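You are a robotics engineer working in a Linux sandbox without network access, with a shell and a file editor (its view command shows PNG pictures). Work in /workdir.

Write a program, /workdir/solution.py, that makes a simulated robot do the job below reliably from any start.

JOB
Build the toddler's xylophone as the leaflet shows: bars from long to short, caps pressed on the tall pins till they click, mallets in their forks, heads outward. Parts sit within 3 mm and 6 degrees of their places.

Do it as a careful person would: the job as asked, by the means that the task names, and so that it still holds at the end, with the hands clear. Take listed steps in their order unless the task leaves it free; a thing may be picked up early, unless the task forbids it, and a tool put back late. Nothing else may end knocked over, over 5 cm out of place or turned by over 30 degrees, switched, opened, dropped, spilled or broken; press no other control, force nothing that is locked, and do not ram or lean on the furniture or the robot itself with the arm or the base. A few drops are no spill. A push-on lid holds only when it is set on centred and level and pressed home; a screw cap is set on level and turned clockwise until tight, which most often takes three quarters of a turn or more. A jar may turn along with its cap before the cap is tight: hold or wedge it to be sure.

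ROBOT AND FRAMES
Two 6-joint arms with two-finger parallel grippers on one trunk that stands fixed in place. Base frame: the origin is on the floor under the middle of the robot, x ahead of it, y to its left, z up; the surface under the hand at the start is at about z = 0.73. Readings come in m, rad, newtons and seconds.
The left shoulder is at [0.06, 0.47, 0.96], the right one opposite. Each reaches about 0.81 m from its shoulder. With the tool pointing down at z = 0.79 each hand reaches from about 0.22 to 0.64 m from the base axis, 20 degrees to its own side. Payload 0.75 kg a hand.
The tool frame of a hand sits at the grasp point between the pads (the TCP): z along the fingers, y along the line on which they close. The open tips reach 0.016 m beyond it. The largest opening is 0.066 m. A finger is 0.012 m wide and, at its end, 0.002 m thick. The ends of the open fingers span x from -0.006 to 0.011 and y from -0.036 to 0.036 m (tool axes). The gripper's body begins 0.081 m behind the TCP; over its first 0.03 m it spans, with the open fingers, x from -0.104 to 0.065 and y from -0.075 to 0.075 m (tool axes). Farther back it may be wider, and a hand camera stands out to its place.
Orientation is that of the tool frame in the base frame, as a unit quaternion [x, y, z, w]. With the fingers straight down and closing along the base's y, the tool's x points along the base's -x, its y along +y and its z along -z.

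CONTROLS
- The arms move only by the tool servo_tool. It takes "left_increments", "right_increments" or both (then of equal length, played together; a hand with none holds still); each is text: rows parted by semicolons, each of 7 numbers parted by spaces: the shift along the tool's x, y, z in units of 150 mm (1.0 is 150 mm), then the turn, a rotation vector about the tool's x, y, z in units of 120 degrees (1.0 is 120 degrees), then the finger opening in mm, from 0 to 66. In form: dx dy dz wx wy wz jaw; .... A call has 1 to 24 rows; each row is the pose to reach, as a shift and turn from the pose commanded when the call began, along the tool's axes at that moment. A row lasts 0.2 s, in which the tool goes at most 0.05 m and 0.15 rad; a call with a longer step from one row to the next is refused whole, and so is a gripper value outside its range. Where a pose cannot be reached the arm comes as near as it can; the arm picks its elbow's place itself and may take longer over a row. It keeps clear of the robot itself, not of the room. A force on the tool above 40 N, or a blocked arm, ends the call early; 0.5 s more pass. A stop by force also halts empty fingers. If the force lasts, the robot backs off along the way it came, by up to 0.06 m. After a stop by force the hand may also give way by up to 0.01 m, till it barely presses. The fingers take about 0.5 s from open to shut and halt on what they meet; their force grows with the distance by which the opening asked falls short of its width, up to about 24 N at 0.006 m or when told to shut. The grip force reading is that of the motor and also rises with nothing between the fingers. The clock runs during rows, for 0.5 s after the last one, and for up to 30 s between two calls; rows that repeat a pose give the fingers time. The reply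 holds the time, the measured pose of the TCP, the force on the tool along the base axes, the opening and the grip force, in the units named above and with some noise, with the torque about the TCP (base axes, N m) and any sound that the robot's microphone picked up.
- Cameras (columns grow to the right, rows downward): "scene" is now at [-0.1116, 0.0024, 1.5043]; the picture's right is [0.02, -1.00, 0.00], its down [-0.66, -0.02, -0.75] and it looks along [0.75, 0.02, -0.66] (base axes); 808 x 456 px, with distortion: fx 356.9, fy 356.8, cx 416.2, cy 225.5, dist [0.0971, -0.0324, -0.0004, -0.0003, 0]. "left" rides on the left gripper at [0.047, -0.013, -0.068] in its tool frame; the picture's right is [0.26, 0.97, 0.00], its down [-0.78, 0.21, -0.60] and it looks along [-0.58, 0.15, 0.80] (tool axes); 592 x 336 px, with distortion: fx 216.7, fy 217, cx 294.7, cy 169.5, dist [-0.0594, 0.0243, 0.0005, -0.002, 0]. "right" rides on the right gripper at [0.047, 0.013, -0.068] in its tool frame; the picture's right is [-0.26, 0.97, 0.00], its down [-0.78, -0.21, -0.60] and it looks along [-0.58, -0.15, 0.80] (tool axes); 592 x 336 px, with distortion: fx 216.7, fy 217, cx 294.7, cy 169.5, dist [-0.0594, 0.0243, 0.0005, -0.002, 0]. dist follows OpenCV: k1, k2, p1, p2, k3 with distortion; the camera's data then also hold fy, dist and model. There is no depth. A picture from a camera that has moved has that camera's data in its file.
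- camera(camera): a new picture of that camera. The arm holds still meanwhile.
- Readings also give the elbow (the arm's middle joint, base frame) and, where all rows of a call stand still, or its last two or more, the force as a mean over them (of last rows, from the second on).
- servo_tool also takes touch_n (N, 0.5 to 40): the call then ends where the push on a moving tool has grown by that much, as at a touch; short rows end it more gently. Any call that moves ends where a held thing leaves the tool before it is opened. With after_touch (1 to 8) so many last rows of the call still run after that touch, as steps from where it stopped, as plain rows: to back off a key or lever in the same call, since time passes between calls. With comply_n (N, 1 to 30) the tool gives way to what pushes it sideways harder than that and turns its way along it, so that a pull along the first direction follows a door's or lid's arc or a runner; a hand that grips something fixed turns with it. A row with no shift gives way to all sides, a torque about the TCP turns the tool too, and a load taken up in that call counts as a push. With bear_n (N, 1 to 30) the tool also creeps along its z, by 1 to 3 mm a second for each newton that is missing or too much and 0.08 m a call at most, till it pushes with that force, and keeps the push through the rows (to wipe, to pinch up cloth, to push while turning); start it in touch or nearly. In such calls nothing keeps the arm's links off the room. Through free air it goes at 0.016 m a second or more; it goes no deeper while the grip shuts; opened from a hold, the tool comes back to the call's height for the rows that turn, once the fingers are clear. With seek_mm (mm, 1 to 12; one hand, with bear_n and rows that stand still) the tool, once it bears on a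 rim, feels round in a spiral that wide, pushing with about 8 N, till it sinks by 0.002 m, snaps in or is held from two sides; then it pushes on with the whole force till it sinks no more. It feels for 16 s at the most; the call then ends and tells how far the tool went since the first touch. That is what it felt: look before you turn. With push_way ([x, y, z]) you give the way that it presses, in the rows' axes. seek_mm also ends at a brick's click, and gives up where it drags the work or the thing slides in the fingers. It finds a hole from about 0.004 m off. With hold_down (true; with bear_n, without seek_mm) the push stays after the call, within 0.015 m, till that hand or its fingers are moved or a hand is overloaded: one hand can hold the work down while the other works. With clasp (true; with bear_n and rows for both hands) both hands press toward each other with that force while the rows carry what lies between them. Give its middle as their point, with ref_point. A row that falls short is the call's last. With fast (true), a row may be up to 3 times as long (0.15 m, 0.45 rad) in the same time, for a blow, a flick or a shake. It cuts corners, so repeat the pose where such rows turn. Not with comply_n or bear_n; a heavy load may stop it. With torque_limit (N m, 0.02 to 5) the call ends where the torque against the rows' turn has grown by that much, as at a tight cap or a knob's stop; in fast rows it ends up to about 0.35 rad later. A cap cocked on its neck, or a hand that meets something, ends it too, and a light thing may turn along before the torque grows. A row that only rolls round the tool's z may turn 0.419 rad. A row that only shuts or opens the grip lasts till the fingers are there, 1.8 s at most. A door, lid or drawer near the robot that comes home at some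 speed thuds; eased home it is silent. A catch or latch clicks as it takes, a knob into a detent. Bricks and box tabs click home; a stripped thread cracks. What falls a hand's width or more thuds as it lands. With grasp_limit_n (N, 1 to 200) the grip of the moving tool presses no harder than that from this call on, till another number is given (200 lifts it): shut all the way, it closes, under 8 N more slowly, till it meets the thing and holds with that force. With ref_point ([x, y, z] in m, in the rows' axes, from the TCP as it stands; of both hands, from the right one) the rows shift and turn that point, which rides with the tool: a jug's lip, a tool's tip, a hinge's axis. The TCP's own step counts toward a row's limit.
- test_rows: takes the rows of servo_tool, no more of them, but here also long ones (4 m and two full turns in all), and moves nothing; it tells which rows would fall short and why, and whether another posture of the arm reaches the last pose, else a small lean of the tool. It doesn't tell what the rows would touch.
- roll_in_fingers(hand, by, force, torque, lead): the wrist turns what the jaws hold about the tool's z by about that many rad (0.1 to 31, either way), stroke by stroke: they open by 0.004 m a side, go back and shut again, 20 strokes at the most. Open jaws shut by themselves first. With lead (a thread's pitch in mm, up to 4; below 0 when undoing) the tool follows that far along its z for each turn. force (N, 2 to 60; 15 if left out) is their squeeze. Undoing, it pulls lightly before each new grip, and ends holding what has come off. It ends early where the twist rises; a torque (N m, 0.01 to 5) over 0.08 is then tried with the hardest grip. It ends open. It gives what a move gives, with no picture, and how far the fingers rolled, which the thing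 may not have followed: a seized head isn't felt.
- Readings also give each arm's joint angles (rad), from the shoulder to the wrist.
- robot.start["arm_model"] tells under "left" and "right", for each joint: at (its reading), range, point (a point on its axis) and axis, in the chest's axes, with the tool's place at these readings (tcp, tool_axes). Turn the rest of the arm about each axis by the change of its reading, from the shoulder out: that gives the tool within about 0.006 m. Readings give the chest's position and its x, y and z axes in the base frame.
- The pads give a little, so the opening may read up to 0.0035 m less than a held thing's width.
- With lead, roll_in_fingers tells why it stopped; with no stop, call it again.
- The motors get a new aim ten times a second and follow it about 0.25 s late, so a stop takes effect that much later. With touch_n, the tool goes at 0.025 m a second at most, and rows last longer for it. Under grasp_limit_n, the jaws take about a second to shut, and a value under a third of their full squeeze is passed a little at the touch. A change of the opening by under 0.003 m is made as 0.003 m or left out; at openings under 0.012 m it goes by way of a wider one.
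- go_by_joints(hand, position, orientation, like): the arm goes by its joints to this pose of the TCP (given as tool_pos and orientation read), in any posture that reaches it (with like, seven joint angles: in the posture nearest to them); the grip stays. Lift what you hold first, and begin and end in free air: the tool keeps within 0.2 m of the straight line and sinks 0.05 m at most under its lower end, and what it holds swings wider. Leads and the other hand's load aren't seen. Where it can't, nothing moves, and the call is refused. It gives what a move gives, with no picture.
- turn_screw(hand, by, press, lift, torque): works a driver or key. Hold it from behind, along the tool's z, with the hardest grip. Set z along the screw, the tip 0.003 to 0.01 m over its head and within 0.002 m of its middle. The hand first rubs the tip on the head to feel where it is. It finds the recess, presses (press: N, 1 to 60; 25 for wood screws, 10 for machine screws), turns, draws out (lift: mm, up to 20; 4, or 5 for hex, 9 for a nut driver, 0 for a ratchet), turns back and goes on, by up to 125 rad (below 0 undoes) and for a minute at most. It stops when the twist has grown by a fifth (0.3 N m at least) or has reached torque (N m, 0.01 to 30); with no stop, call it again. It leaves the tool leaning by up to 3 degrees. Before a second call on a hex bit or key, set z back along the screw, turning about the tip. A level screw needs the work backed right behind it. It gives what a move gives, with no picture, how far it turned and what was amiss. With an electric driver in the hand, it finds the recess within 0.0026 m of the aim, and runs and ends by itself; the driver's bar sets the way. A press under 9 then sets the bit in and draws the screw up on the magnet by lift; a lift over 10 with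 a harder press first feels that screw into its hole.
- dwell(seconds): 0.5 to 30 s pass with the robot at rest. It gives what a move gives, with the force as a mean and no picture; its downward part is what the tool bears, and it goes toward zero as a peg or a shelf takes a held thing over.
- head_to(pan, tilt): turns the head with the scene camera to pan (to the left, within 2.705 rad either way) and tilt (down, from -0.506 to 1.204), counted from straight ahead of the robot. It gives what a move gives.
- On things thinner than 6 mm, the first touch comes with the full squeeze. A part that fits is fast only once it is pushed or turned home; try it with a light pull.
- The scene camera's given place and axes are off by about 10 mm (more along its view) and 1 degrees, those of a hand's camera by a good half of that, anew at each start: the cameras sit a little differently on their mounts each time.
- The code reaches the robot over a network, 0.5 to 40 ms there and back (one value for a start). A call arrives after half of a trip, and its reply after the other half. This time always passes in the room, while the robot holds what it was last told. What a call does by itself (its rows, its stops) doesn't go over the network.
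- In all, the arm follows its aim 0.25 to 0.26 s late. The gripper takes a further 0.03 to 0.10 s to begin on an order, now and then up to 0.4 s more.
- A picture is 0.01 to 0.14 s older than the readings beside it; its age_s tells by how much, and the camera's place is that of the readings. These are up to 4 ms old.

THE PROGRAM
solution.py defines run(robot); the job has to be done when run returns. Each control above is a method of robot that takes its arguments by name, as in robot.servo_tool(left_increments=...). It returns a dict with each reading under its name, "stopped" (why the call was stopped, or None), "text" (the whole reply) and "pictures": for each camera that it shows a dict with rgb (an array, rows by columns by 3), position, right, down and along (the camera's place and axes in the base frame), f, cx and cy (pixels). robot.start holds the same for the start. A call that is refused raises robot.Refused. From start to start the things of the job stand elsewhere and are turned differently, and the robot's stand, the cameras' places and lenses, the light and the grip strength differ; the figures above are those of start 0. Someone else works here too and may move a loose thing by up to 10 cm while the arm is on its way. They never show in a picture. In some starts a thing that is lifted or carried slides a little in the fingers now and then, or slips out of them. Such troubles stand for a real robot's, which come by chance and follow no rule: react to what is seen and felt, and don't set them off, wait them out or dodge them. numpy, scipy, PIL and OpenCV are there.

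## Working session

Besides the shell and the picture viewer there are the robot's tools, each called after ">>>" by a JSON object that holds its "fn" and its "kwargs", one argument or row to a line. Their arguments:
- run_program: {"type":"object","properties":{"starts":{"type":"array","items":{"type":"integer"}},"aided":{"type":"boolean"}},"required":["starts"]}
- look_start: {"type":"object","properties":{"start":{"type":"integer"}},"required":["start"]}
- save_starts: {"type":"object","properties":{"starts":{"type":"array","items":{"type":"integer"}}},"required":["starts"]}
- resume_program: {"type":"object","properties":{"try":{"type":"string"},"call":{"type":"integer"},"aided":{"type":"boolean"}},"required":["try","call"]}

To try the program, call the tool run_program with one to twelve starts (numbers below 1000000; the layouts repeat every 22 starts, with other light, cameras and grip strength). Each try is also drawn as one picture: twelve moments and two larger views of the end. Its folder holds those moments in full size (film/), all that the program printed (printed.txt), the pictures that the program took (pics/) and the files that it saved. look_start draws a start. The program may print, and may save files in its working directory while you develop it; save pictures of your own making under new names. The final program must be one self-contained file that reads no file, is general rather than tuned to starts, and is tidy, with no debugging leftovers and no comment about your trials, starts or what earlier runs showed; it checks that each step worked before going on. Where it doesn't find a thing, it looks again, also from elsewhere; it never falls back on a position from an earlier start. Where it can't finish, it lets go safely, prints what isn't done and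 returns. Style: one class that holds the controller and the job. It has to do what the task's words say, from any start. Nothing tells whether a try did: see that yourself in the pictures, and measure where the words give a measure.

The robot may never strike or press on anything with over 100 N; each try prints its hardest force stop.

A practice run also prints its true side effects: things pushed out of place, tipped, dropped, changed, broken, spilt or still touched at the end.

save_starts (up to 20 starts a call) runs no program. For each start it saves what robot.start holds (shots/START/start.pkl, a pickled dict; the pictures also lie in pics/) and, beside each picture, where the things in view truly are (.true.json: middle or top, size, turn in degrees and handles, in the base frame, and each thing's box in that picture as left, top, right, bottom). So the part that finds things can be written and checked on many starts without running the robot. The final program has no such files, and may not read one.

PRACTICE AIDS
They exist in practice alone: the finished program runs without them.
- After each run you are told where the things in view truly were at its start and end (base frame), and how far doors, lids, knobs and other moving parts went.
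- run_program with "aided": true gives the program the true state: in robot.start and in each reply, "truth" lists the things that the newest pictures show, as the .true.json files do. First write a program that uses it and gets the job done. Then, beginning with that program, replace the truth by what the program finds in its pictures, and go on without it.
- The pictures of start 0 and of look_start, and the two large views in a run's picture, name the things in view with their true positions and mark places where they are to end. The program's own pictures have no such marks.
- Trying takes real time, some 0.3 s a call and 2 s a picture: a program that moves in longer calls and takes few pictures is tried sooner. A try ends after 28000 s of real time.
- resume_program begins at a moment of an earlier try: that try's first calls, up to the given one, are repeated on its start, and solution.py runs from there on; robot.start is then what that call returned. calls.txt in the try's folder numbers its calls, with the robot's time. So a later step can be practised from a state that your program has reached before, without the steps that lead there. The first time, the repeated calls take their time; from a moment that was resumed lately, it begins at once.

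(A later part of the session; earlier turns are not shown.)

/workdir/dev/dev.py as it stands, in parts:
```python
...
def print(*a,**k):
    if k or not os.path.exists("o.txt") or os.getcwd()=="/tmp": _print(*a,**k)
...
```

>>> {"fn": "run_program", "kwargs": {
  "starts": [105,106,107,108,109,110,111,112,113,114,115,116]
}}

```text
start 105: the program ran to its end; ended at 1076 s after 642 calls; force stops 0; side effects: none; picture: runs/037_start105/film.png
truly, at the start (base frame, m): xylophone frame middle [0.521, -0.035, 0.766], turned -90.0 degrees; red tone bar middle [0.646, -0.512, 0.743], turned -171.0 degrees; orange tone bar middle [0.595, 0.2, 0.744], turned -93.0 degrees; yellow tone bar middle [0.651, 0.401, 0.744], turned 91.0 degrees; green tone bar middle [0.535, -0.39, 0.744], turned -89.0 degrees; teal tone bar middle [0.595, -0.27, 0.744], turned -88.0 degrees; blue tone bar middle [0.595, 0.312, 0.744], turned -93.0 degrees; purple tone bar middle [0.531, -0.457, 0.744], turned -108.0 degrees; pink tone bar middle [0.595, 0.256, 0.744], turned -91.0 degrees; xylophone mallet middle [0.676, 0.063, 0.755], turned 90.0 degrees; xylophone mallet middle [0.676, -0.133, 0.755], turned -90.0 degrees; pin cap middle [0.436, 0.281, 0.746], turned 28.0 degrees; pin cap middle [0.616, -0.312, 0.746], turned 36.0 degrees; pin cap middle [0.441, 0.358, 0.746], turned -11.0 degrees; pin cap middle [0.411, -0.282, 0.746], turned 46.0 degrees; pin cap middle [0.489, 0.34, 0.746], turned -27.0 degrees
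truly, at the end (base frame, m): xylophone frame middle [0.521, -0.035, 0.766], turned -90.0 degrees; red tone bar middle [0.55, 0.118, 0.778], turned -90.0 degrees; orange tone bar middle [0.55, 0.074, 0.778], turned -90.0 degrees; yellow tone bar middle [0.55, 0.03, 0.778], turned 90.0 degrees; green tone bar middle [0.55, -0.014, 0.778], turned 90.0 degrees; teal tone bar middle [0.549, -0.058, 0.778], turned -90.0 degrees; blue tone bar middle [0.55, -0.102, 0.778], turned -90.0 degrees; purple tone bar middle [0.551, -0.145, 0.778], turned 90.0 degrees; pink tone bar middle [0.55, -0.189, 0.778], turned -90.0 degrees; xylophone mallet middle [0.442, 0.064, 0.769], turned 90.0 degrees; xylophone mallet middle [0.442, -0.134, 0.769], turned -90.0 degrees; pin cap middle [0.589, 0.031, 0.792], turned 165.0 degrees; pin cap middle [0.582, -0.145, 0.792], turned -41.0 degrees; pin cap middle [0.594, 0.119, 0.792], turned 4.0 degrees; pin cap middle [0.586, -0.057, 0.792], turned -12.0 degrees; pin cap middle [0.592, 0.075, 0.792], turned -147.0 degrees
undone 0

start 106: the program ran to its end; ended at 1096 s after 648 calls; force stops 0; side effects: none; picture: runs/037_start106/film.png
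truly, at the start (base frame, m): xylophone frame middle [0.521, -0.035, 0.766], turned -90.0 degrees; red tone bar middle [0.58, -0.328, 0.744], turned 95.0 degrees; orange tone bar middle [0.571, 0.246, 0.744], turned -97.0 degrees; yellow tone bar middle [0.589, 0.422, 0.744], turned 128.0 degrees; green tone bar middle [0.532, -0.514, 0.735], turned 87.0 degrees; teal tone bar middle [0.716, -0.343, 0.744], turned 179.0 degrees; blue tone bar middle [0.623, 0.195, 0.744], turned -94.0 degrees; purple tone bar middle [0.502, -0.406, 0.744], turned 51.0 degrees; pink tone bar middle [0.391, 0.325, 0.744], turned -140.0 degrees; xylophone mallet middle [0.676, 0.062, 0.755], turned 90.0 degrees; xylophone mallet middle [0.675, -0.133, 0.755], turned -90.0 degrees; pin cap middle [0.466, 0.366, 0.746], turned -44.0 degrees; pin cap middle [0.59, -0.446, 0.746], turned 133.0 degrees; pin cap middle [0.707, 0.256, 0.746], turned -130.0 degrees; pin cap middle [0.658, -0.469, 0.746], turned -51.0 degrees; pin cap middle [0.382, 0.131, 0.746], turned -112.0 degrees
truly, at the end (base frame, m): xylophone frame middle [0.513, -0.037, 0.766], turned -93.0 degrees; red tone bar middle [0.548, 0.116, 0.778], turned -93.0 degrees; orange tone bar middle [0.546, 0.072, 0.778], turned -93.0 degrees; yellow tone bar middle [0.543, 0.028, 0.778], turned 87.0 degrees; green tone bar middle [0.542, -0.017, 0.778], turned -93.0 degrees; teal tone bar middle [0.54, -0.061, 0.778], turned 88.0 degrees; blue tone bar middle [0.538, -0.105, 0.778], turned -93.0 degrees; purple tone bar middle [0.537, -0.149, 0.778], turned -93.0 degrees; pink tone bar middle [0.535, -0.193, 0.778], turned 87.0 degrees; xylophone mallet middle [0.439, 0.064, 0.769], turned 87.0 degrees; xylophone mallet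 middle [0.429, -0.131, 0.769], turned -93.0 degrees; pin cap middle [0.593, 0.113, 0.792], turned 87.0 degrees; pin cap middle [0.569, -0.15, 0.792], turned 100.0 degrees; pin cap middle [0.584, 0.026, 0.792], turned -141.0 degrees; pin cap middle [0.566, -0.194, 0.792], turned -24.0 degrees; pin cap middle [0.581, -0.018, 0.792], turned -129.0 degrees
undone 0

start 107: the program ran to its end; ended at 1117 s after 673 calls; force stops 0; side effects: none; picture: runs/037_start107/film.png
truly, at the start (base frame, m): xylophone frame middle [0.521, 0.015, 0.766], turned -90.0 degrees; red tone bar middle [0.595, -0.276, 0.744], turned -88.0 degrees; orange tone bar middle [0.595, 0.25, 0.744], turned -93.0 degrees; yellow tone bar middle [0.409, 0.339, 0.744], turned 85.0 degrees; green tone bar middle [0.595, -0.332, 0.744], turned -91.0 degrees; teal tone bar middle [0.595, -0.22, 0.744], turned -88.0 degrees; blue tone bar middle [0.646, 0.426, 0.744], turned -139.0 degrees; purple tone bar middle [0.464, -0.4, 0.744], turned 77.0 degrees; pink tone bar middle [0.595, 0.306, 0.744], turned -91.0 degrees; xylophone mallet middle [0.676, 0.112, 0.755], turned 90.0 degrees; xylophone mallet middle [0.676, -0.083, 0.755], turned -90.0 degrees; pin cap middle [0.558, 0.407, 0.746], turned -103.0 degrees; pin cap middle [0.419, -0.318, 0.746], turned -137.0 degrees; pin cap middle [0.504, 0.295, 0.746], turned 179.0 degrees; pin cap middle [0.732, -0.287, 0.737], turned -135.0 degrees; pin cap middle [0.694, 0.348, 0.746], turned 87.0 degrees
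truly, at the end (base frame, m): xylophone frame middle [0.514, 0.018, 0.766], turned -90.0 degrees; red tone bar middle [0.542, 0.172, 0.778], turned -90.0 degrees; orange tone bar middle [0.543, 0.129, 0.778], turned -90.0 degrees; yellow tone bar middle [0.543, 0.084, 0.778], turned -90.0 degrees; green tone bar middle [0.543, 0.04, 0.778], turned -90.0 degrees; teal tone bar middle [0.543, -0.004, 0.778], turned -90.0 degrees; blue tone bar middle [0.544, -0.047, 0.778], turned -90.0 degrees; purple tone bar middle [0.545, -0.091, 0.778], turned -89.0 degrees; pink tone bar middle [0.545, -0.135, 0.778], turned -89.0 degrees; xylophone mallet middle [0.434, 0.116, 0.769], turned 90.0 degrees; xylophone mallet middle [0.436, -0.081, 0.769], turned -90.0 degrees; pin cap middle [0.586, 0.173, 0.792], turned -57.0 degrees; pin cap middle [0.576, -0.091, 0.792], turned -166.0 degrees; pin cap middle [0.581, 0.041, 0.792], turned -73.0 degrees; pin cap middle [0.578, -0.047, 0.792], turned -116.0 degrees; pin cap middle [0.582, 0.085, 0.792], turned 72.0 degrees
undone 0

start 108: the program ran to its end; ended at 1207 s after 710 calls; force stops 0; side effects: none; picture: runs/037_start108/film.png
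truly, at the start (base frame, m): xylophone frame middle [0.521, -0.035, 0.766], turned -90.0 degrees; red tone bar middle [0.424, -0.39, 0.744], turned 100.0 degrees; orange tone bar middle [0.595, 0.2, 0.744], turned -93.0 degrees; yellow tone bar middle [0.573, 0.421, 0.744], turned 36.0 degrees; green tone bar middle [0.595, -0.382, 0.744], turned -91.0 degrees; teal tone bar middle [0.595, -0.27, 0.744], turned -88.0 degrees; blue tone bar middle [0.676, 0.267, 0.744], turned -70.0 degrees; purple tone bar middle [0.658, -0.466, 0.744], turned 48.0 degrees; pink tone bar middle [0.704, 0.358, 0.744], turned 93.0 degrees; xylophone mallet middle [0.676, 0.062, 0.755], turned 90.0 degrees; xylophone mallet middle [0.675, -0.133, 0.755], turned -90.0 degrees; pin cap middle [0.396, 0.107, 0.746], turned 116.0 degrees; pin cap middle [0.43, -0.33, 0.746], turned -25.0 degrees; pin cap middle [0.452, 0.297, 0.746], turned 169.0 degrees; pin cap middle [0.691, -0.342, 0.746], turned 165.0 degrees; pin cap middle [0.396, 0.322, 0.746], turned -34.0 degrees
truly, at the end (base frame, m): xylophone frame middle [0.521, -0.035, 0.766], turned -90.0 degrees; red tone bar middle [0.55, 0.118, 0.778], turned -90.0 degrees; orange tone bar middle [0.549, 0.074, 0.778], turned -90.0 degrees; yellow tone bar middle [0.549, 0.03, 0.778], turned -91.0 degrees; green tone bar middle [0.55, -0.014, 0.778], turned -90.0 degrees; teal tone bar middle [0.55, -0.058, 0.778], turned -90.0 degrees; blue tone bar middle [0.55, -0.101, 0.778], turned -90.0 degrees; purple tone bar middle [0.549, -0.146, 0.778], turned 90.0 degrees; pink tone bar middle [0.55, -0.19, 0.778], turned 90.0 degrees; xylophone mallet middle [0.441, 0.063, 0.769], turned 90.0 degrees; xylophone mallet middle [0.441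, -0.134, 0.769], turned -90.0 degrees; pin cap middle [0.589, 0.031, 0.792], turned 172.0 degrees; pin cap middle [0.582, -0.145, 0.792], turned 8.0 degrees; pin cap middle [0.591, 0.075, 0.792], turned 94.0 degrees; pin cap middle [0.581, -0.189, 0.792], turned 159.0 degrees; pin cap middle [0.594, 0.119, 0.792], turned 25.0 degrees
undone 0

start 109: the program ran to its end; ended at 1115 s after 655 calls; force stops 0; side effects: none; picture: runs/037_start109/film.png
truly, at the start (base frame, m): xylophone frame middle [0.521, -0.035, 0.766], turned -90.0 degrees; red tone bar middle [0.693, -0.457, 0.744], turned -62.0 degrees; orange tone bar middle [0.726, 0.306, 0.743], turned -172.0 degrees; yellow tone bar middle [0.561, 0.199, 0.744], turned 96.0 degrees; green tone bar middle [0.595, -0.382, 0.744], turned -91.0 degrees; teal tone bar middle [0.595, -0.27, 0.744], turned -88.0 degrees; blue tone bar middle [0.619, 0.372, 0.744], turned -79.0 degrees; purple tone bar middle [0.495, -0.49, 0.744], turned 148.0 degrees; pink tone bar middle [0.595, 0.256, 0.744], turned -91.0 degrees; xylophone mallet middle [0.676, 0.063, 0.755], turned 90.0 degrees; xylophone mallet middle [0.676, -0.133, 0.755], turned -90.0 degrees; pin cap middle [0.37, 0.103, 0.737], turned 143.0 degrees; pin cap middle [0.397, -0.359, 0.746], turned -90.0 degrees; pin cap middle [0.369, 0.047, 0.737], turned -148.0 degrees; pin cap middle [0.44, -0.278, 0.746], turned 139.0 degrees; pin cap middle [0.396, 0.236, 0.746], turned -90.0 degrees
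truly, at the end (base frame, m): xylophone frame middle [0.521, -0.035, 0.766], turned -90.0 degrees; red tone bar middle [0.55, 0.119, 0.778], turned -91.0 degrees; orange tone bar middle [0.549, 0.075, 0.778], turned -90.0 degrees; yellow tone bar middle [0.549, 0.031, 0.778], turned 90.0 degrees; green tone bar middle [0.549, -0.014, 0.778], turned -90.0 degrees; teal tone bar middle [0.55, -0.058, 0.778], turned -90.0 degrees; blue tone bar middle [0.55, -0.101, 0.778], turned 90.0 degrees; purple tone bar middle [0.55, -0.146, 0.778], turned -90.0 degrees; pink tone bar middle [0.549, -0.189, 0.778], turned -90.0 degrees; xylophone mallet middle [0.441, 0.064, 0.769], turned 91.0 degrees; xylophone mallet middle [0.442, -0.134, 0.769], turned -90.0 degrees; pin cap middle [0.589, 0.031, 0.792], turned 117.0 degrees; pin cap middle [0.582, -0.145, 0.792], turned 30.0 degrees; pin cap middle [0.588, -0.013, 0.792], turned -6.0 degrees; pin cap middle [0.586, -0.057, 0.792], turned 126.0 degrees; pin cap middle [0.591, 0.075, 0.792], turned -178.0 degrees
undone 0

start 110: the program ran to its end; ended at 1028 s after 626 calls; force stops 0; side effects: none; picture: runs/037_start110/film.png
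truly, at the start (base frame, m): xylophone frame middle [0.521, -0.035, 0.766], turned -90.0 degrees; red tone bar middle [0.595, -0.326, 0.744], turned -88.0 degrees; orange tone bar middle [0.595, 0.2, 0.744], turned -93.0 degrees; yellow tone bar middle [0.575, 0.417, 0.744], turned 69.0 degrees; green tone bar middle [0.595, -0.382, 0.744], turned -91.0 degrees; teal tone bar middle [0.595, -0.27, 0.744], turned -88.0 degrees; blue tone bar middle [0.485, 0.322, 0.744], turned -69.0 degrees; purple tone bar middle [0.611, -0.467, 0.744], turned 119.0 degrees; pink tone bar middle [0.697, 0.343, 0.744], turned -98.0 degrees; xylophone mallet middle [0.676, 0.062, 0.755], turned 90.0 degrees; xylophone mallet middle [0.675, -0.133, 0.755], turned -90.0 degrees; pin cap middle [0.683, 0.271, 0.746], turned 70.0 degrees; pin cap middle [0.391, -0.404, 0.746], turned -65.0 degrees; pin cap middle [0.395, 0.183, 0.746], turned 4.0 degrees; pin cap middle [0.37, -0.296, 0.737], turned -21.0 degrees; pin cap middle [0.396, 0.224, 0.746], turned -126.0 degrees
truly, at the end (base frame, m): xylophone frame middle [0.521, -0.035, 0.766], turned -90.0 degrees; red tone bar middle [0.55, 0.119, 0.778], turned -90.0 degrees; orange tone bar middle [0.549, 0.075, 0.778], turned -90.0 degrees; yellow tone bar middle [0.549, 0.03, 0.778], turned -90.0 degrees; green tone bar middle [0.55, -0.014, 0.778], turned -90.0 degrees; teal tone bar middle [0.55, -0.058, 0.778], turned -90.0 degrees; blue tone bar middle [0.551, -0.101, 0.778], turned 90.0 degrees; purple tone bar middle [0.55, -0.146, 0.778], turned 90.0 degrees; pink tone bar middle [0.55, -0.19, 0.778], turned 90.0 degrees; xylophone mallet middle [0.442, 0.064, 0.769], turned 90.0 degrees; xylophone mallet middle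 [0.441, -0.134, 0.769], turned -90.0 degrees; pin cap middle [0.594, 0.119, 0.792], turned 106.0 degrees; pin cap middle [0.584, -0.101, 0.792], turned 145.0 degrees; pin cap middle [0.589, 0.031, 0.792], turned -101.0 degrees; pin cap middle [0.586, -0.057, 0.792], turned 38.0 degrees; pin cap middle [0.591, 0.075, 0.792], turned -51.0 degrees
undone 0

start 111: the program ran to its end; ended at 985 s after 605 calls; force stops 0; side effects: none; picture: runs/037_start111/film.png
truly, at the start (base frame, m): xylophone frame middle [0.521, -0.035, 0.766], turned -90.0 degrees; red tone bar middle [0.731, -0.337, 0.743], turned -30.0 degrees; orange tone bar middle [0.595, 0.2, 0.744], turned -93.0 degrees; yellow tone bar middle [0.552, 0.362, 0.744], turned 176.0 degrees; green tone bar middle [0.461, -0.377, 0.744], turned -77.0 degrees; teal tone bar middle [0.595, -0.27, 0.744], turned -88.0 degrees; blue tone bar middle [0.421, 0.349, 0.744], turned 99.0 degrees; purple tone bar middle [0.621, -0.513, 0.742], turned -167.0 degrees; pink tone bar middle [0.668, 0.266, 0.744], turned -95.0 degrees; xylophone mallet middle [0.676, 0.062, 0.755], turned 90.0 degrees; xylophone mallet middle [0.675, -0.133, 0.755], turned -90.0 degrees; pin cap middle [0.704, 0.359, 0.746], turned -29.0 degrees; pin cap middle [0.415, -0.248, 0.746], turned -154.0 degrees; pin cap middle [0.4, 0.239, 0.746], turned 152.0 degrees; pin cap middle [0.505, -0.302, 0.746], turned 16.0 degrees; pin cap middle [0.474, 0.176, 0.746], turned 128.0 degrees
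truly, at the end (base frame, m): xylophone frame middle [0.521, -0.035, 0.766], turned -90.0 degrees; red tone bar middle [0.55, 0.119, 0.778], turned -90.0 degrees; orange tone bar middle [0.549, 0.075, 0.778], turned -90.0 degrees; yellow tone bar middle [0.548, 0.031, 0.778], turned 90.0 degrees; green tone bar middle [0.549, -0.014, 0.778], turned 90.0 degrees; teal tone bar middle [0.55, -0.057, 0.778], turned -92.0 degrees; blue tone bar middle [0.549, -0.102, 0.778], turned -91.0 degrees; purple tone bar middle [0.549, -0.146, 0.778], turned -90.0 degrees; pink tone bar middle [0.549, -0.19, 0.778], turned -90.0 degrees; xylophone mallet middle [0.442, 0.063, 0.769], turned 90.0 degrees; xylophone mallet middle [0.441, -0.133, 0.769], turned -90.0 degrees; pin cap middle [0.594, 0.119, 0.792], turned -28.0 degrees; pin cap middle [0.585, -0.057, 0.792], turned 117.0 degrees; pin cap middle [0.589, 0.031, 0.792], turned 45.0 degrees; pin cap middle [0.581, -0.145, 0.792], turned -133.0 degrees; pin cap middle [0.588, -0.013, 0.792], turned 173.0 degrees
undone 0

start 112: the program ran to its end; ended at 1187 s after 685 calls; force stops 0; side effects: none; picture: runs/037_start112/film.png
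truly, at the start (base frame, m): xylophone frame middle [0.536, 0.015, 0.766], turned -89.0 degrees; red tone bar middle [0.595, -0.276, 0.744], turned -88.0 degrees; orange tone bar middle [0.595, 0.25, 0.744], turned -93.0 degrees; yellow tone bar middle [0.643, 0.408, 0.744], turned -86.0 degrees; green tone bar middle [0.595, -0.332, 0.744], turned -91.0 degrees; teal tone bar middle [0.595, -0.22, 0.744], turned -88.0 degrees; blue tone bar middle [0.641, 0.356, 0.744], turned -81.0 degrees; purple tone bar middle [0.578, -0.426, 0.744], turned -18.0 degrees; pink tone bar middle [0.459, 0.424, 0.744], turned -127.0 degrees; xylophone mallet middle [0.676, 0.113, 0.755], turned 90.0 degrees; xylophone mallet middle [0.676, -0.083, 0.755], turned -90.0 degrees; pin cap middle [0.733, 0.299, 0.737], turned 6.0 degrees; pin cap middle [0.463, -0.368, 0.746], turned -60.0 degrees; pin cap middle [0.506, 0.357, 0.746], turned -168.0 degrees; pin cap middle [0.476, -0.228, 0.746], turned 35.0 degrees; pin cap middle [0.395, 0.048, 0.746], turned 115.0 degrees
truly, at the end (base frame, m): xylophone frame middle [0.536, 0.014, 0.766], turned -89.0 degrees; red tone bar middle [0.563, 0.168, 0.778], turned -90.0 degrees; orange tone bar middle [0.563, 0.124, 0.778], turned -90.0 degrees; yellow tone bar middle [0.563, 0.08, 0.778], turned -90.0 degrees; green tone bar middle [0.563, 0.036, 0.778], turned -90.0 degrees; teal tone bar middle [0.565, -0.008, 0.778], turned -90.0 degrees; blue tone bar middle [0.566, -0.052, 0.778], turned 90.0 degrees; purple tone bar middle [0.566, -0.095, 0.778], turned -89.0 degrees; pink tone bar middle [0.567, -0.14, 0.778], turned 91.0 degrees; xylophone mallet middle [0.455, 0.112, 0.769], turned 91.0 degrees; xylophone mallet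 middle [0.457, -0.085, 0.769], turned -89.0 degrees; pin cap middle [0.603, 0.081, 0.792], turned -7.0 degrees; pin cap middle [0.597, -0.095, 0.792], turned 106.0 degrees; pin cap middle [0.605, 0.125, 0.792], turned -90.0 degrees; pin cap middle [0.601, -0.007, 0.792], turned 80.0 degrees; pin cap middle [0.602, 0.037, 0.792], turned 98.0 degrees
undone 0

start 113: the program ran to its end; ended at 1217 s after 722 calls; force stops 1, the hardest at 40 N; side effects: none; picture: runs/037_start113/film.png
truly, at the start (base frame, m): xylophone frame middle [0.521, 0.015, 0.766], turned -90.0 degrees; red tone bar middle [0.595, -0.276, 0.744], turned -88.0 degrees; orange tone bar middle [0.595, 0.25, 0.744], turned -93.0 degrees; yellow tone bar middle [0.635, 0.466, 0.744], turned 101.0 degrees; green tone bar middle [0.557, -0.409, 0.744], turned 177.0 degrees; teal tone bar middle [0.595, -0.22, 0.744], turned -88.0 degrees; blue tone bar middle [0.685, 0.38, 0.744], turned 97.0 degrees; purple tone bar middle [0.702, -0.336, 0.744], turned 180.0 degrees; pink tone bar middle [0.595, 0.306, 0.744], turned -91.0 degrees; xylophone mallet middle [0.676, 0.112, 0.755], turned 90.0 degrees; xylophone mallet middle [0.676, -0.083, 0.755], turned -90.0 degrees; pin cap middle [0.389, 0.166, 0.746], turned 56.0 degrees; pin cap middle [0.366, -0.184, 0.737], turned -130.0 degrees; pin cap middle [0.734, 0.332, 0.737], turned 46.0 degrees; pin cap middle [0.604, -0.444, 0.746], turned -109.0 degrees; pin cap middle [0.41, 0.396, 0.746], turned 159.0 degrees
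truly, at the end (base frame, m): xylophone frame middle [0.521, 0.015, 0.766], turned -90.0 degrees; red tone bar middle [0.55, 0.168, 0.778], turned -90.0 degrees; orange tone bar middle [0.55, 0.125, 0.778], turned -90.0 degrees; yellow tone bar middle [0.549, 0.08, 0.778], turned 90.0 degrees; green tone bar middle [0.549, 0.037, 0.778], turned -90.0 degrees; teal tone bar middle [0.55, -0.008, 0.778], turned -90.0 degrees; blue tone bar middle [0.55, -0.052, 0.778], turned 90.0 degrees; purple tone bar middle [0.55, -0.096, 0.778], turned 90.0 degrees; pink tone bar middle [0.549, -0.14, 0.778], turned -90.0 degrees; xylophone mallet middle [0.442, 0.112, 0.769], turned 90.0 degrees; xylophone mallet middle [0.442, -0.084, 0.769], turned -90.0 degrees; pin cap middle [0.588, 0.037, 0.792], turned -32.0 degrees; pin cap middle [0.586, -0.007, 0.792], turned -114.0 degrees; pin cap middle [0.589, 0.081, 0.792], turned -11.0 degrees; pin cap middle [0.581, -0.139, 0.792], turned -80.0 degrees; pin cap middle [0.594, 0.169, 0.792], turned 57.0 degrees
undone 0

start 114: the program ran to its end; ended at 1219 s after 715 calls; force stops 0; side effects: none; picture: runs/037_start114/film.png
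truly, at the start (base frame, m): xylophone frame middle [0.521, -0.035, 0.766], turned -90.0 degrees; red tone bar middle [0.595, -0.326, 0.744], turned -88.0 degrees; orange tone bar middle [0.595, 0.2, 0.744], turned -93.0 degrees; yellow tone bar middle [0.714, 0.272, 0.744], turned -169.0 degrees; green tone bar middle [0.584, -0.425, 0.744], turned -48.0 degrees; teal tone bar middle [0.548, -0.514, 0.735], turned 87.0 degrees; blue tone bar middle [0.577, 0.42, 0.744], turned -91.0 degrees; purple tone bar middle [0.451, -0.453, 0.744], turned -107.0 degrees; pink tone bar middle [0.427, 0.246, 0.744], turned 117.0 degrees; xylophone mallet middle [0.676, 0.063, 0.755], turned 90.0 degrees; xylophone mallet middle [0.676, -0.133, 0.755], turned -90.0 degrees; pin cap middle [0.456, 0.32, 0.746], turned -161.0 degrees; pin cap middle [0.651, -0.277, 0.746], turned -178.0 degrees; pin cap middle [0.366, 0.124, 0.737], turned -38.0 degrees; pin cap middle [0.687, -0.454, 0.746], turned -160.0 degrees; pin cap middle [0.493, 0.355, 0.746], turned 71.0 degrees
truly, at the end (base frame, m): xylophone frame middle [0.521, -0.035, 0.766], turned -90.0 degrees; red tone bar middle [0.549, 0.119, 0.778], turned 90.0 degrees; orange tone bar middle [0.548, 0.076, 0.778], turned -90.0 degrees; yellow tone bar middle [0.549, 0.031, 0.778], turned -91.0 degrees; green tone bar middle [0.549, -0.014, 0.778], turned -90.0 degrees; teal tone bar middle [0.55, -0.057, 0.778], turned -91.0 degrees; blue tone bar middle [0.549, -0.102, 0.778], turned 90.0 degrees; purple tone bar middle [0.55, -0.146, 0.778], turned 90.0 degrees; pink tone bar middle [0.549, -0.19, 0.778], turned 90.0 degrees; xylophone mallet middle [0.441, 0.064, 0.769], turned 90.0 degrees; xylophone mallet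 middle [0.441, -0.134, 0.769], turned -90.0 degrees; pin cap middle [0.589, 0.031, 0.792], turned 45.0 degrees; pin cap middle [0.586, -0.057, 0.792], turned -153.0 degrees; pin cap middle [0.588, -0.013, 0.792], turned 98.0 degrees; pin cap middle [0.581, -0.189, 0.792], turned 168.0 degrees; pin cap middle [0.594, 0.119, 0.792], turned 24.0 degrees
undone 0

start 115: the program ran to its end; ended at 1018 s after 616 calls; force stops 0; side effects: none; picture: runs/037_start115/film.png
truly, at the start (base frame, m): xylophone frame middle [0.521, -0.035, 0.766], turned -90.0 degrees; red tone bar middle [0.531, -0.504, 0.742], turned 100.0 degrees; orange tone bar middle [0.595, 0.2, 0.744], turned -93.0 degrees; yellow tone bar middle [0.535, 0.378, 0.744], turned -97.0 degrees; green tone bar middle [0.694, -0.352, 0.744], turned 120.0 degrees; teal tone bar middle [0.595, -0.27, 0.744], turned -88.0 degrees; blue tone bar middle [0.698, 0.353, 0.744], turned -169.0 degrees; purple tone bar middle [0.555, -0.442, 0.744], turned 96.0 degrees; pink tone bar middle [0.595, 0.256, 0.744], turned -91.0 degrees; xylophone mallet middle [0.676, 0.062, 0.755], turned 90.0 degrees; xylophone mallet middle [0.675, -0.133, 0.755], turned -90.0 degrees; pin cap middle [0.404, 0.341, 0.746], turned 84.0 degrees; pin cap middle [0.399, -0.422, 0.746], turned 65.0 degrees; pin cap middle [0.388, 0.088, 0.746], turned -60.0 degrees; pin cap middle [0.5, -0.249, 0.746], turned -1.0 degrees; pin cap middle [0.438, 0.325, 0.746], turned 4.0 degrees
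truly, at the end (base frame, m): xylophone frame middle [0.521, -0.035, 0.766], turned -90.0 degrees; red tone bar middle [0.549, 0.119, 0.778], turned 90.0 degrees; orange tone bar middle [0.549, 0.075, 0.778], turned -90.0 degrees; yellow tone bar middle [0.55, 0.03, 0.778], turned 90.0 degrees; green tone bar middle [0.55, -0.014, 0.778], turned 90.0 degrees; teal tone bar middle [0.551, -0.058, 0.778], turned -90.0 degrees; blue tone bar middle [0.55, -0.101, 0.778], turned -90.0 degrees; purple tone bar middle [0.55, -0.146, 0.778], turned -90.0 degrees; pink tone bar middle [0.55, -0.19, 0.778], turned -90.0 degrees; xylophone mallet middle [0.442, 0.063, 0.769], turned 90.0 degrees; xylophone mallet middle [0.442, -0.132, 0.769], turned -90.0 degrees; pin cap middle [0.594, 0.119, 0.792], turned -40.0 degrees; pin cap middle [0.581, -0.189, 0.792], turned 142.0 degrees; pin cap middle [0.589, 0.031, 0.792], turned 0.0 degrees; pin cap middle [0.586, -0.057, 0.792], turned -15.0 degrees; pin cap middle [0.592, 0.075, 0.792], turned -119.0 degrees
undone 0

start 116: the program ran to its end; ended at 1156 s after 701 calls; force stops 0; side effects: none; picture: runs/037_start116/film.png
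truly, at the start (base frame, m): xylophone frame middle [0.521, -0.035, 0.766], turned -90.0 degrees; red tone bar middle [0.595, -0.326, 0.744], turned -88.0 degrees; orange tone bar middle [0.595, 0.2, 0.744], turned -93.0 degrees; yellow tone bar middle [0.676, 0.369, 0.744], turned 76.0 degrees; green tone bar middle [0.477, -0.461, 0.744], turned 20.0 degrees; teal tone bar middle [0.595, -0.27, 0.744], turned -88.0 degrees; blue tone bar middle [0.385, 0.304, 0.744], turned 72.0 degrees; purple tone bar middle [0.599, -0.419, 0.744], turned -95.0 degrees; pink tone bar middle [0.366, 0.228, 0.743], turned -106.0 degrees; xylophone mallet middle [0.676, 0.062, 0.755], turned 90.0 degrees; xylophone mallet middle [0.675, -0.133, 0.755], turned -90.0 degrees; pin cap middle [0.471, 0.342, 0.746], turned 56.0 degrees; pin cap middle [0.441, -0.244, 0.746], turned 164.0 degrees; pin cap middle [0.526, 0.331, 0.746], turned 84.0 degrees; pin cap middle [0.625, -0.525, 0.737], turned -107.0 degrees; pin cap middle [0.462, 0.388, 0.746], turned 111.0 degrees
truly, at the end (base frame, m): xylophone frame middle [0.521, -0.035, 0.766], turned -90.0 degrees; red tone bar middle [0.55, 0.118, 0.778], turned -90.0 degrees; orange tone bar middle [0.548, 0.074, 0.778], turned -90.0 degrees; yellow tone bar middle [0.549, 0.03, 0.778], turned 90.0 degrees; green tone bar middle [0.548, -0.014, 0.778], turned 90.0 degrees; teal tone bar middle [0.549, -0.058, 0.778], turned -90.0 degrees; blue tone bar middle [0.55, -0.102, 0.778], turned -90.0 degrees; purple tone bar middle [0.55, -0.146, 0.778], turned -90.0 degrees; pink tone bar middle [0.55, -0.19, 0.778], turned 90.0 degrees; xylophone mallet middle [0.442, 0.063, 0.769], turned 90.0 degrees; xylophone mallet middle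 [0.441, -0.134, 0.769], turned -90.0 degrees; pin cap middle [0.589, 0.031, 0.792], turned -17.0 degrees; pin cap middle [0.585, -0.057, 0.792], turned 76.0 degrees; pin cap middle [0.587, -0.013, 0.792], turned 23.0 degrees; pin cap middle [0.581, -0.189, 0.792], turned -138.0 degrees; pin cap middle [0.591, 0.075, 0.792], turned -54.0 degrees
undone 0
```

```bash
cd /workdir; for d in runs/037*; do echo $d $(grep -c ' DONE' $d/o.txt) $(grep -c 'heard snap' $d/o.txt); grep -h 'SETBACK\|SHOVE\|EXC\|FAILED' $d/o.txt | cut -c1-130; done; cat > dev/t54.py <<'E'
import sys,re,numpy as np
np.set_printoptions(suppress=True,precision=1)
for d in sys.argv[1:]:
    prev=None; last=''
    for l in open(d+'/o.txt'):
        m=re.match(r'(\d+) \d+   frame \d+ \S+ \d+ \[(.*?)\]',l)
        if 'route' in l: last=l.strip()[:110]
        if m and int(m[1])>45:
            p=np.array(m[2].split(),float)
            if prev is not None and (np.hypot(*(p-prev)[:2])>1.5 or abs(p-prev)[2]>.6): print(d,m[1],p-prev,'|',last)
            prev=p
E
python3 dev/t54.py runs/037* runs/033* runs/027*
```

```text
runs/037_start105 18 8
runs/037_start106 18 8
185 316 SHOVE teal bar right [ 712.7 -342.7    5.5    0.    -0.    89.2] [ 704.2 -383.4   24. ] az 30 tilt 35 xz 0.57 way [-30. -5
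runs/037_start107 18 8
250 416 SETBACK the purple bar isn't as it was
425 702 SETBACK the cap isn't as it was
623 1034 SETBACK the mallet isn't as it was
runs/037_start108 18 8
187 329 SETBACK a move was cut short: stopped in row 5 (right hand): the held thing left the tool; the commanded pose is now the m
380 648 SETBACK the cap isn't as it was
383 653 SETBACK the cap isn't as it was
386 659 SETBACK the cap isn't as it was
389 665 SETBACK the cap isn't as it was
runs/037_start109 18 8
89 168 SHOVE orange bar left [718.3 316.1   5.   17.3  15.9  96.7] [728.  350.6  22.5] az 15 tilt 35 xz 0.57 way [-59.5  -7.8  -0.
112 218 SETBACK the fingers don't get down round the orange bar
121 230 SETBACK the fingers don't get down round the orange bar
149 282 SETBACK the fingers don't get down round the orange bar
161 304 SETBACK the orange bar isn't as it was
252 452 SETBACK the teal bar isn't as it was
278 490 SETBACK the blue bar isn't as it was
runs/037_start110 18 8
319 521 SETBACK a move was cut short: out of reach
342 560 SETBACK the cap isn't as it was
runs/037_start111 18 8
135 224 SETBACK the green bar isn't as it was
runs/037_start112 18 8
57 108 SETBACK the red bar isn't as it was
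61 120 SETBACK the red bar isn't as it was
64 125 SHOVE red bar right [ 220.6 -118.7   -4.9   -2.9   -2.3   93.3] [227.  -74.6  13.3] az 180 tilt 35 xz 0.57 way [60.  0.  0.
99 212 SETBACK the red bar doesn't go over its pins
runs/037_start113 18 8
407 694 SETBACK a move was cut short: stopped in row 1 (right hand): the force on the tool passed its limit at 40 N (the readings 
runs/037_start114 18 8
382 661 SETBACK the cap isn't as it was
runs/037_start115 18 8
50 106 SETBACK a move was cut short: stopped in row 13 (right hand): the held thing left the tool; the commanded pose is now the m
246 419 SETBACK the pink bar isn't as it was
runs/037_start116 18 8
419 686 SETBACK the cap isn't as it was
runs/037_start106 501 [-4.5 -0.9 -1.2] | 489 828 route cap right final cost 0.27 [ 573.6 -154.    62.7] az 60 tilt 25 xz 0.42 lee 0.36
runs/037_start106 506 [-3.4 -0.9 -1.2] | 489 828 route cap right final cost 0.27 [ 573.6 -154.    62.7] az 60 tilt 25 xz 0.42 lee 0.36
runs/037_start107 634 [-6.2  3.9  0.5] | 632 1050 route mallet left final cost 0.02 [432.6 113.4  36.1] az 66 tilt 28 xz 0.41 lee 0.23
runs/033_start98 562 [-5.9  2.8  1.8] | 538 941 route cap left final cost 0.88 [586.4  36.6  63.8] az -60 tilt 30 xz 0.50 lee 0.09
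```

```bash
cd /workdir; ls; ls src dev | head -120; cat dev/final.sh; wc -l src/*
```

```text
__pycache__
dev
pics
runs
shots
solution.py
src
src_v21
src_v23
src_v24
src_v25
src_v27
src_v33
src_v37
start0
v
dev:
a1.py
a2.py
a3.py
a4.py
a5.py
a6.py
a7.py
a8.py
a9.py
ba1.pkl
ba1.py
base0.py
cal.pkl
cal.py
calls.py
dev.py
e1.py
e2.py
e3.py
ev.sh
final.sh
fing.pkl
fing.py
fing2.py
grip.pkl
heldcaps.pkl
main.py
mk.sh
off.py
plot.py
recs.pkl
sheet.py
snap.py
snap.txt
sub.py
t1.py
t10.py
t11.py
t12.py
t13.py
t14.py
t15.py
t16.py
t17.py
t18.py
t19.py
t2.py
t20.py
t21.py
t22.py
t23.py
t24.py
t25.py
t26.py
t27.py
t3.py
t30.py
t31.py
t32.py
t33.py
t34.py
t35.py
t36.py
t37.py
t38.py
t39.py
t4.py
t40.py
t41.py
t42.py
t43.py
t44.py
t45.py
t46.py
t47.py
t48.py
t49.py
t5.py
t50.py
t51.py
t52.py
t53.py
t54.py
t6.py
t7.py
t8.py
t9.py
tri.sh
vis0.py
x1.py
x10.py
x11.py
x12.py
x13.py
x2.py
x3.py
x4.py
x5.py
x6.py
x7.py
x8.py
x9.py
zoom.py

src:
a_geometry.py
b_models.py
c_vision.py
d_control.py
e_survey.py
f_plan.py
g_job.py
h_run.py
#!/bin/bash
# builds the clean solution.py from src/
cd /workdir; cat src/*.py | grep -v '^ *self\.note(' | python3 -c "
import sys; s=sys.stdin.read(); a='\n    def note(self, *what):\n        pass\n'; assert a in s; s=s.replace(a,''); assert 'note' not in s; sys.stdout.write(s)" > solution.py; python3 -m py_compile solution.py && wc -l solution.py; awk 'length>120{print NR": "length}' solution.py
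   178 src/a_geometry.py
   362 src/b_models.py
   337 src/c_vision.py
   360 src/d_control.py
   224 src/e_survey.py
   192 src/f_plan.py
   341 src/g_job.py
   190 src/h_run.py
  2184 total
```

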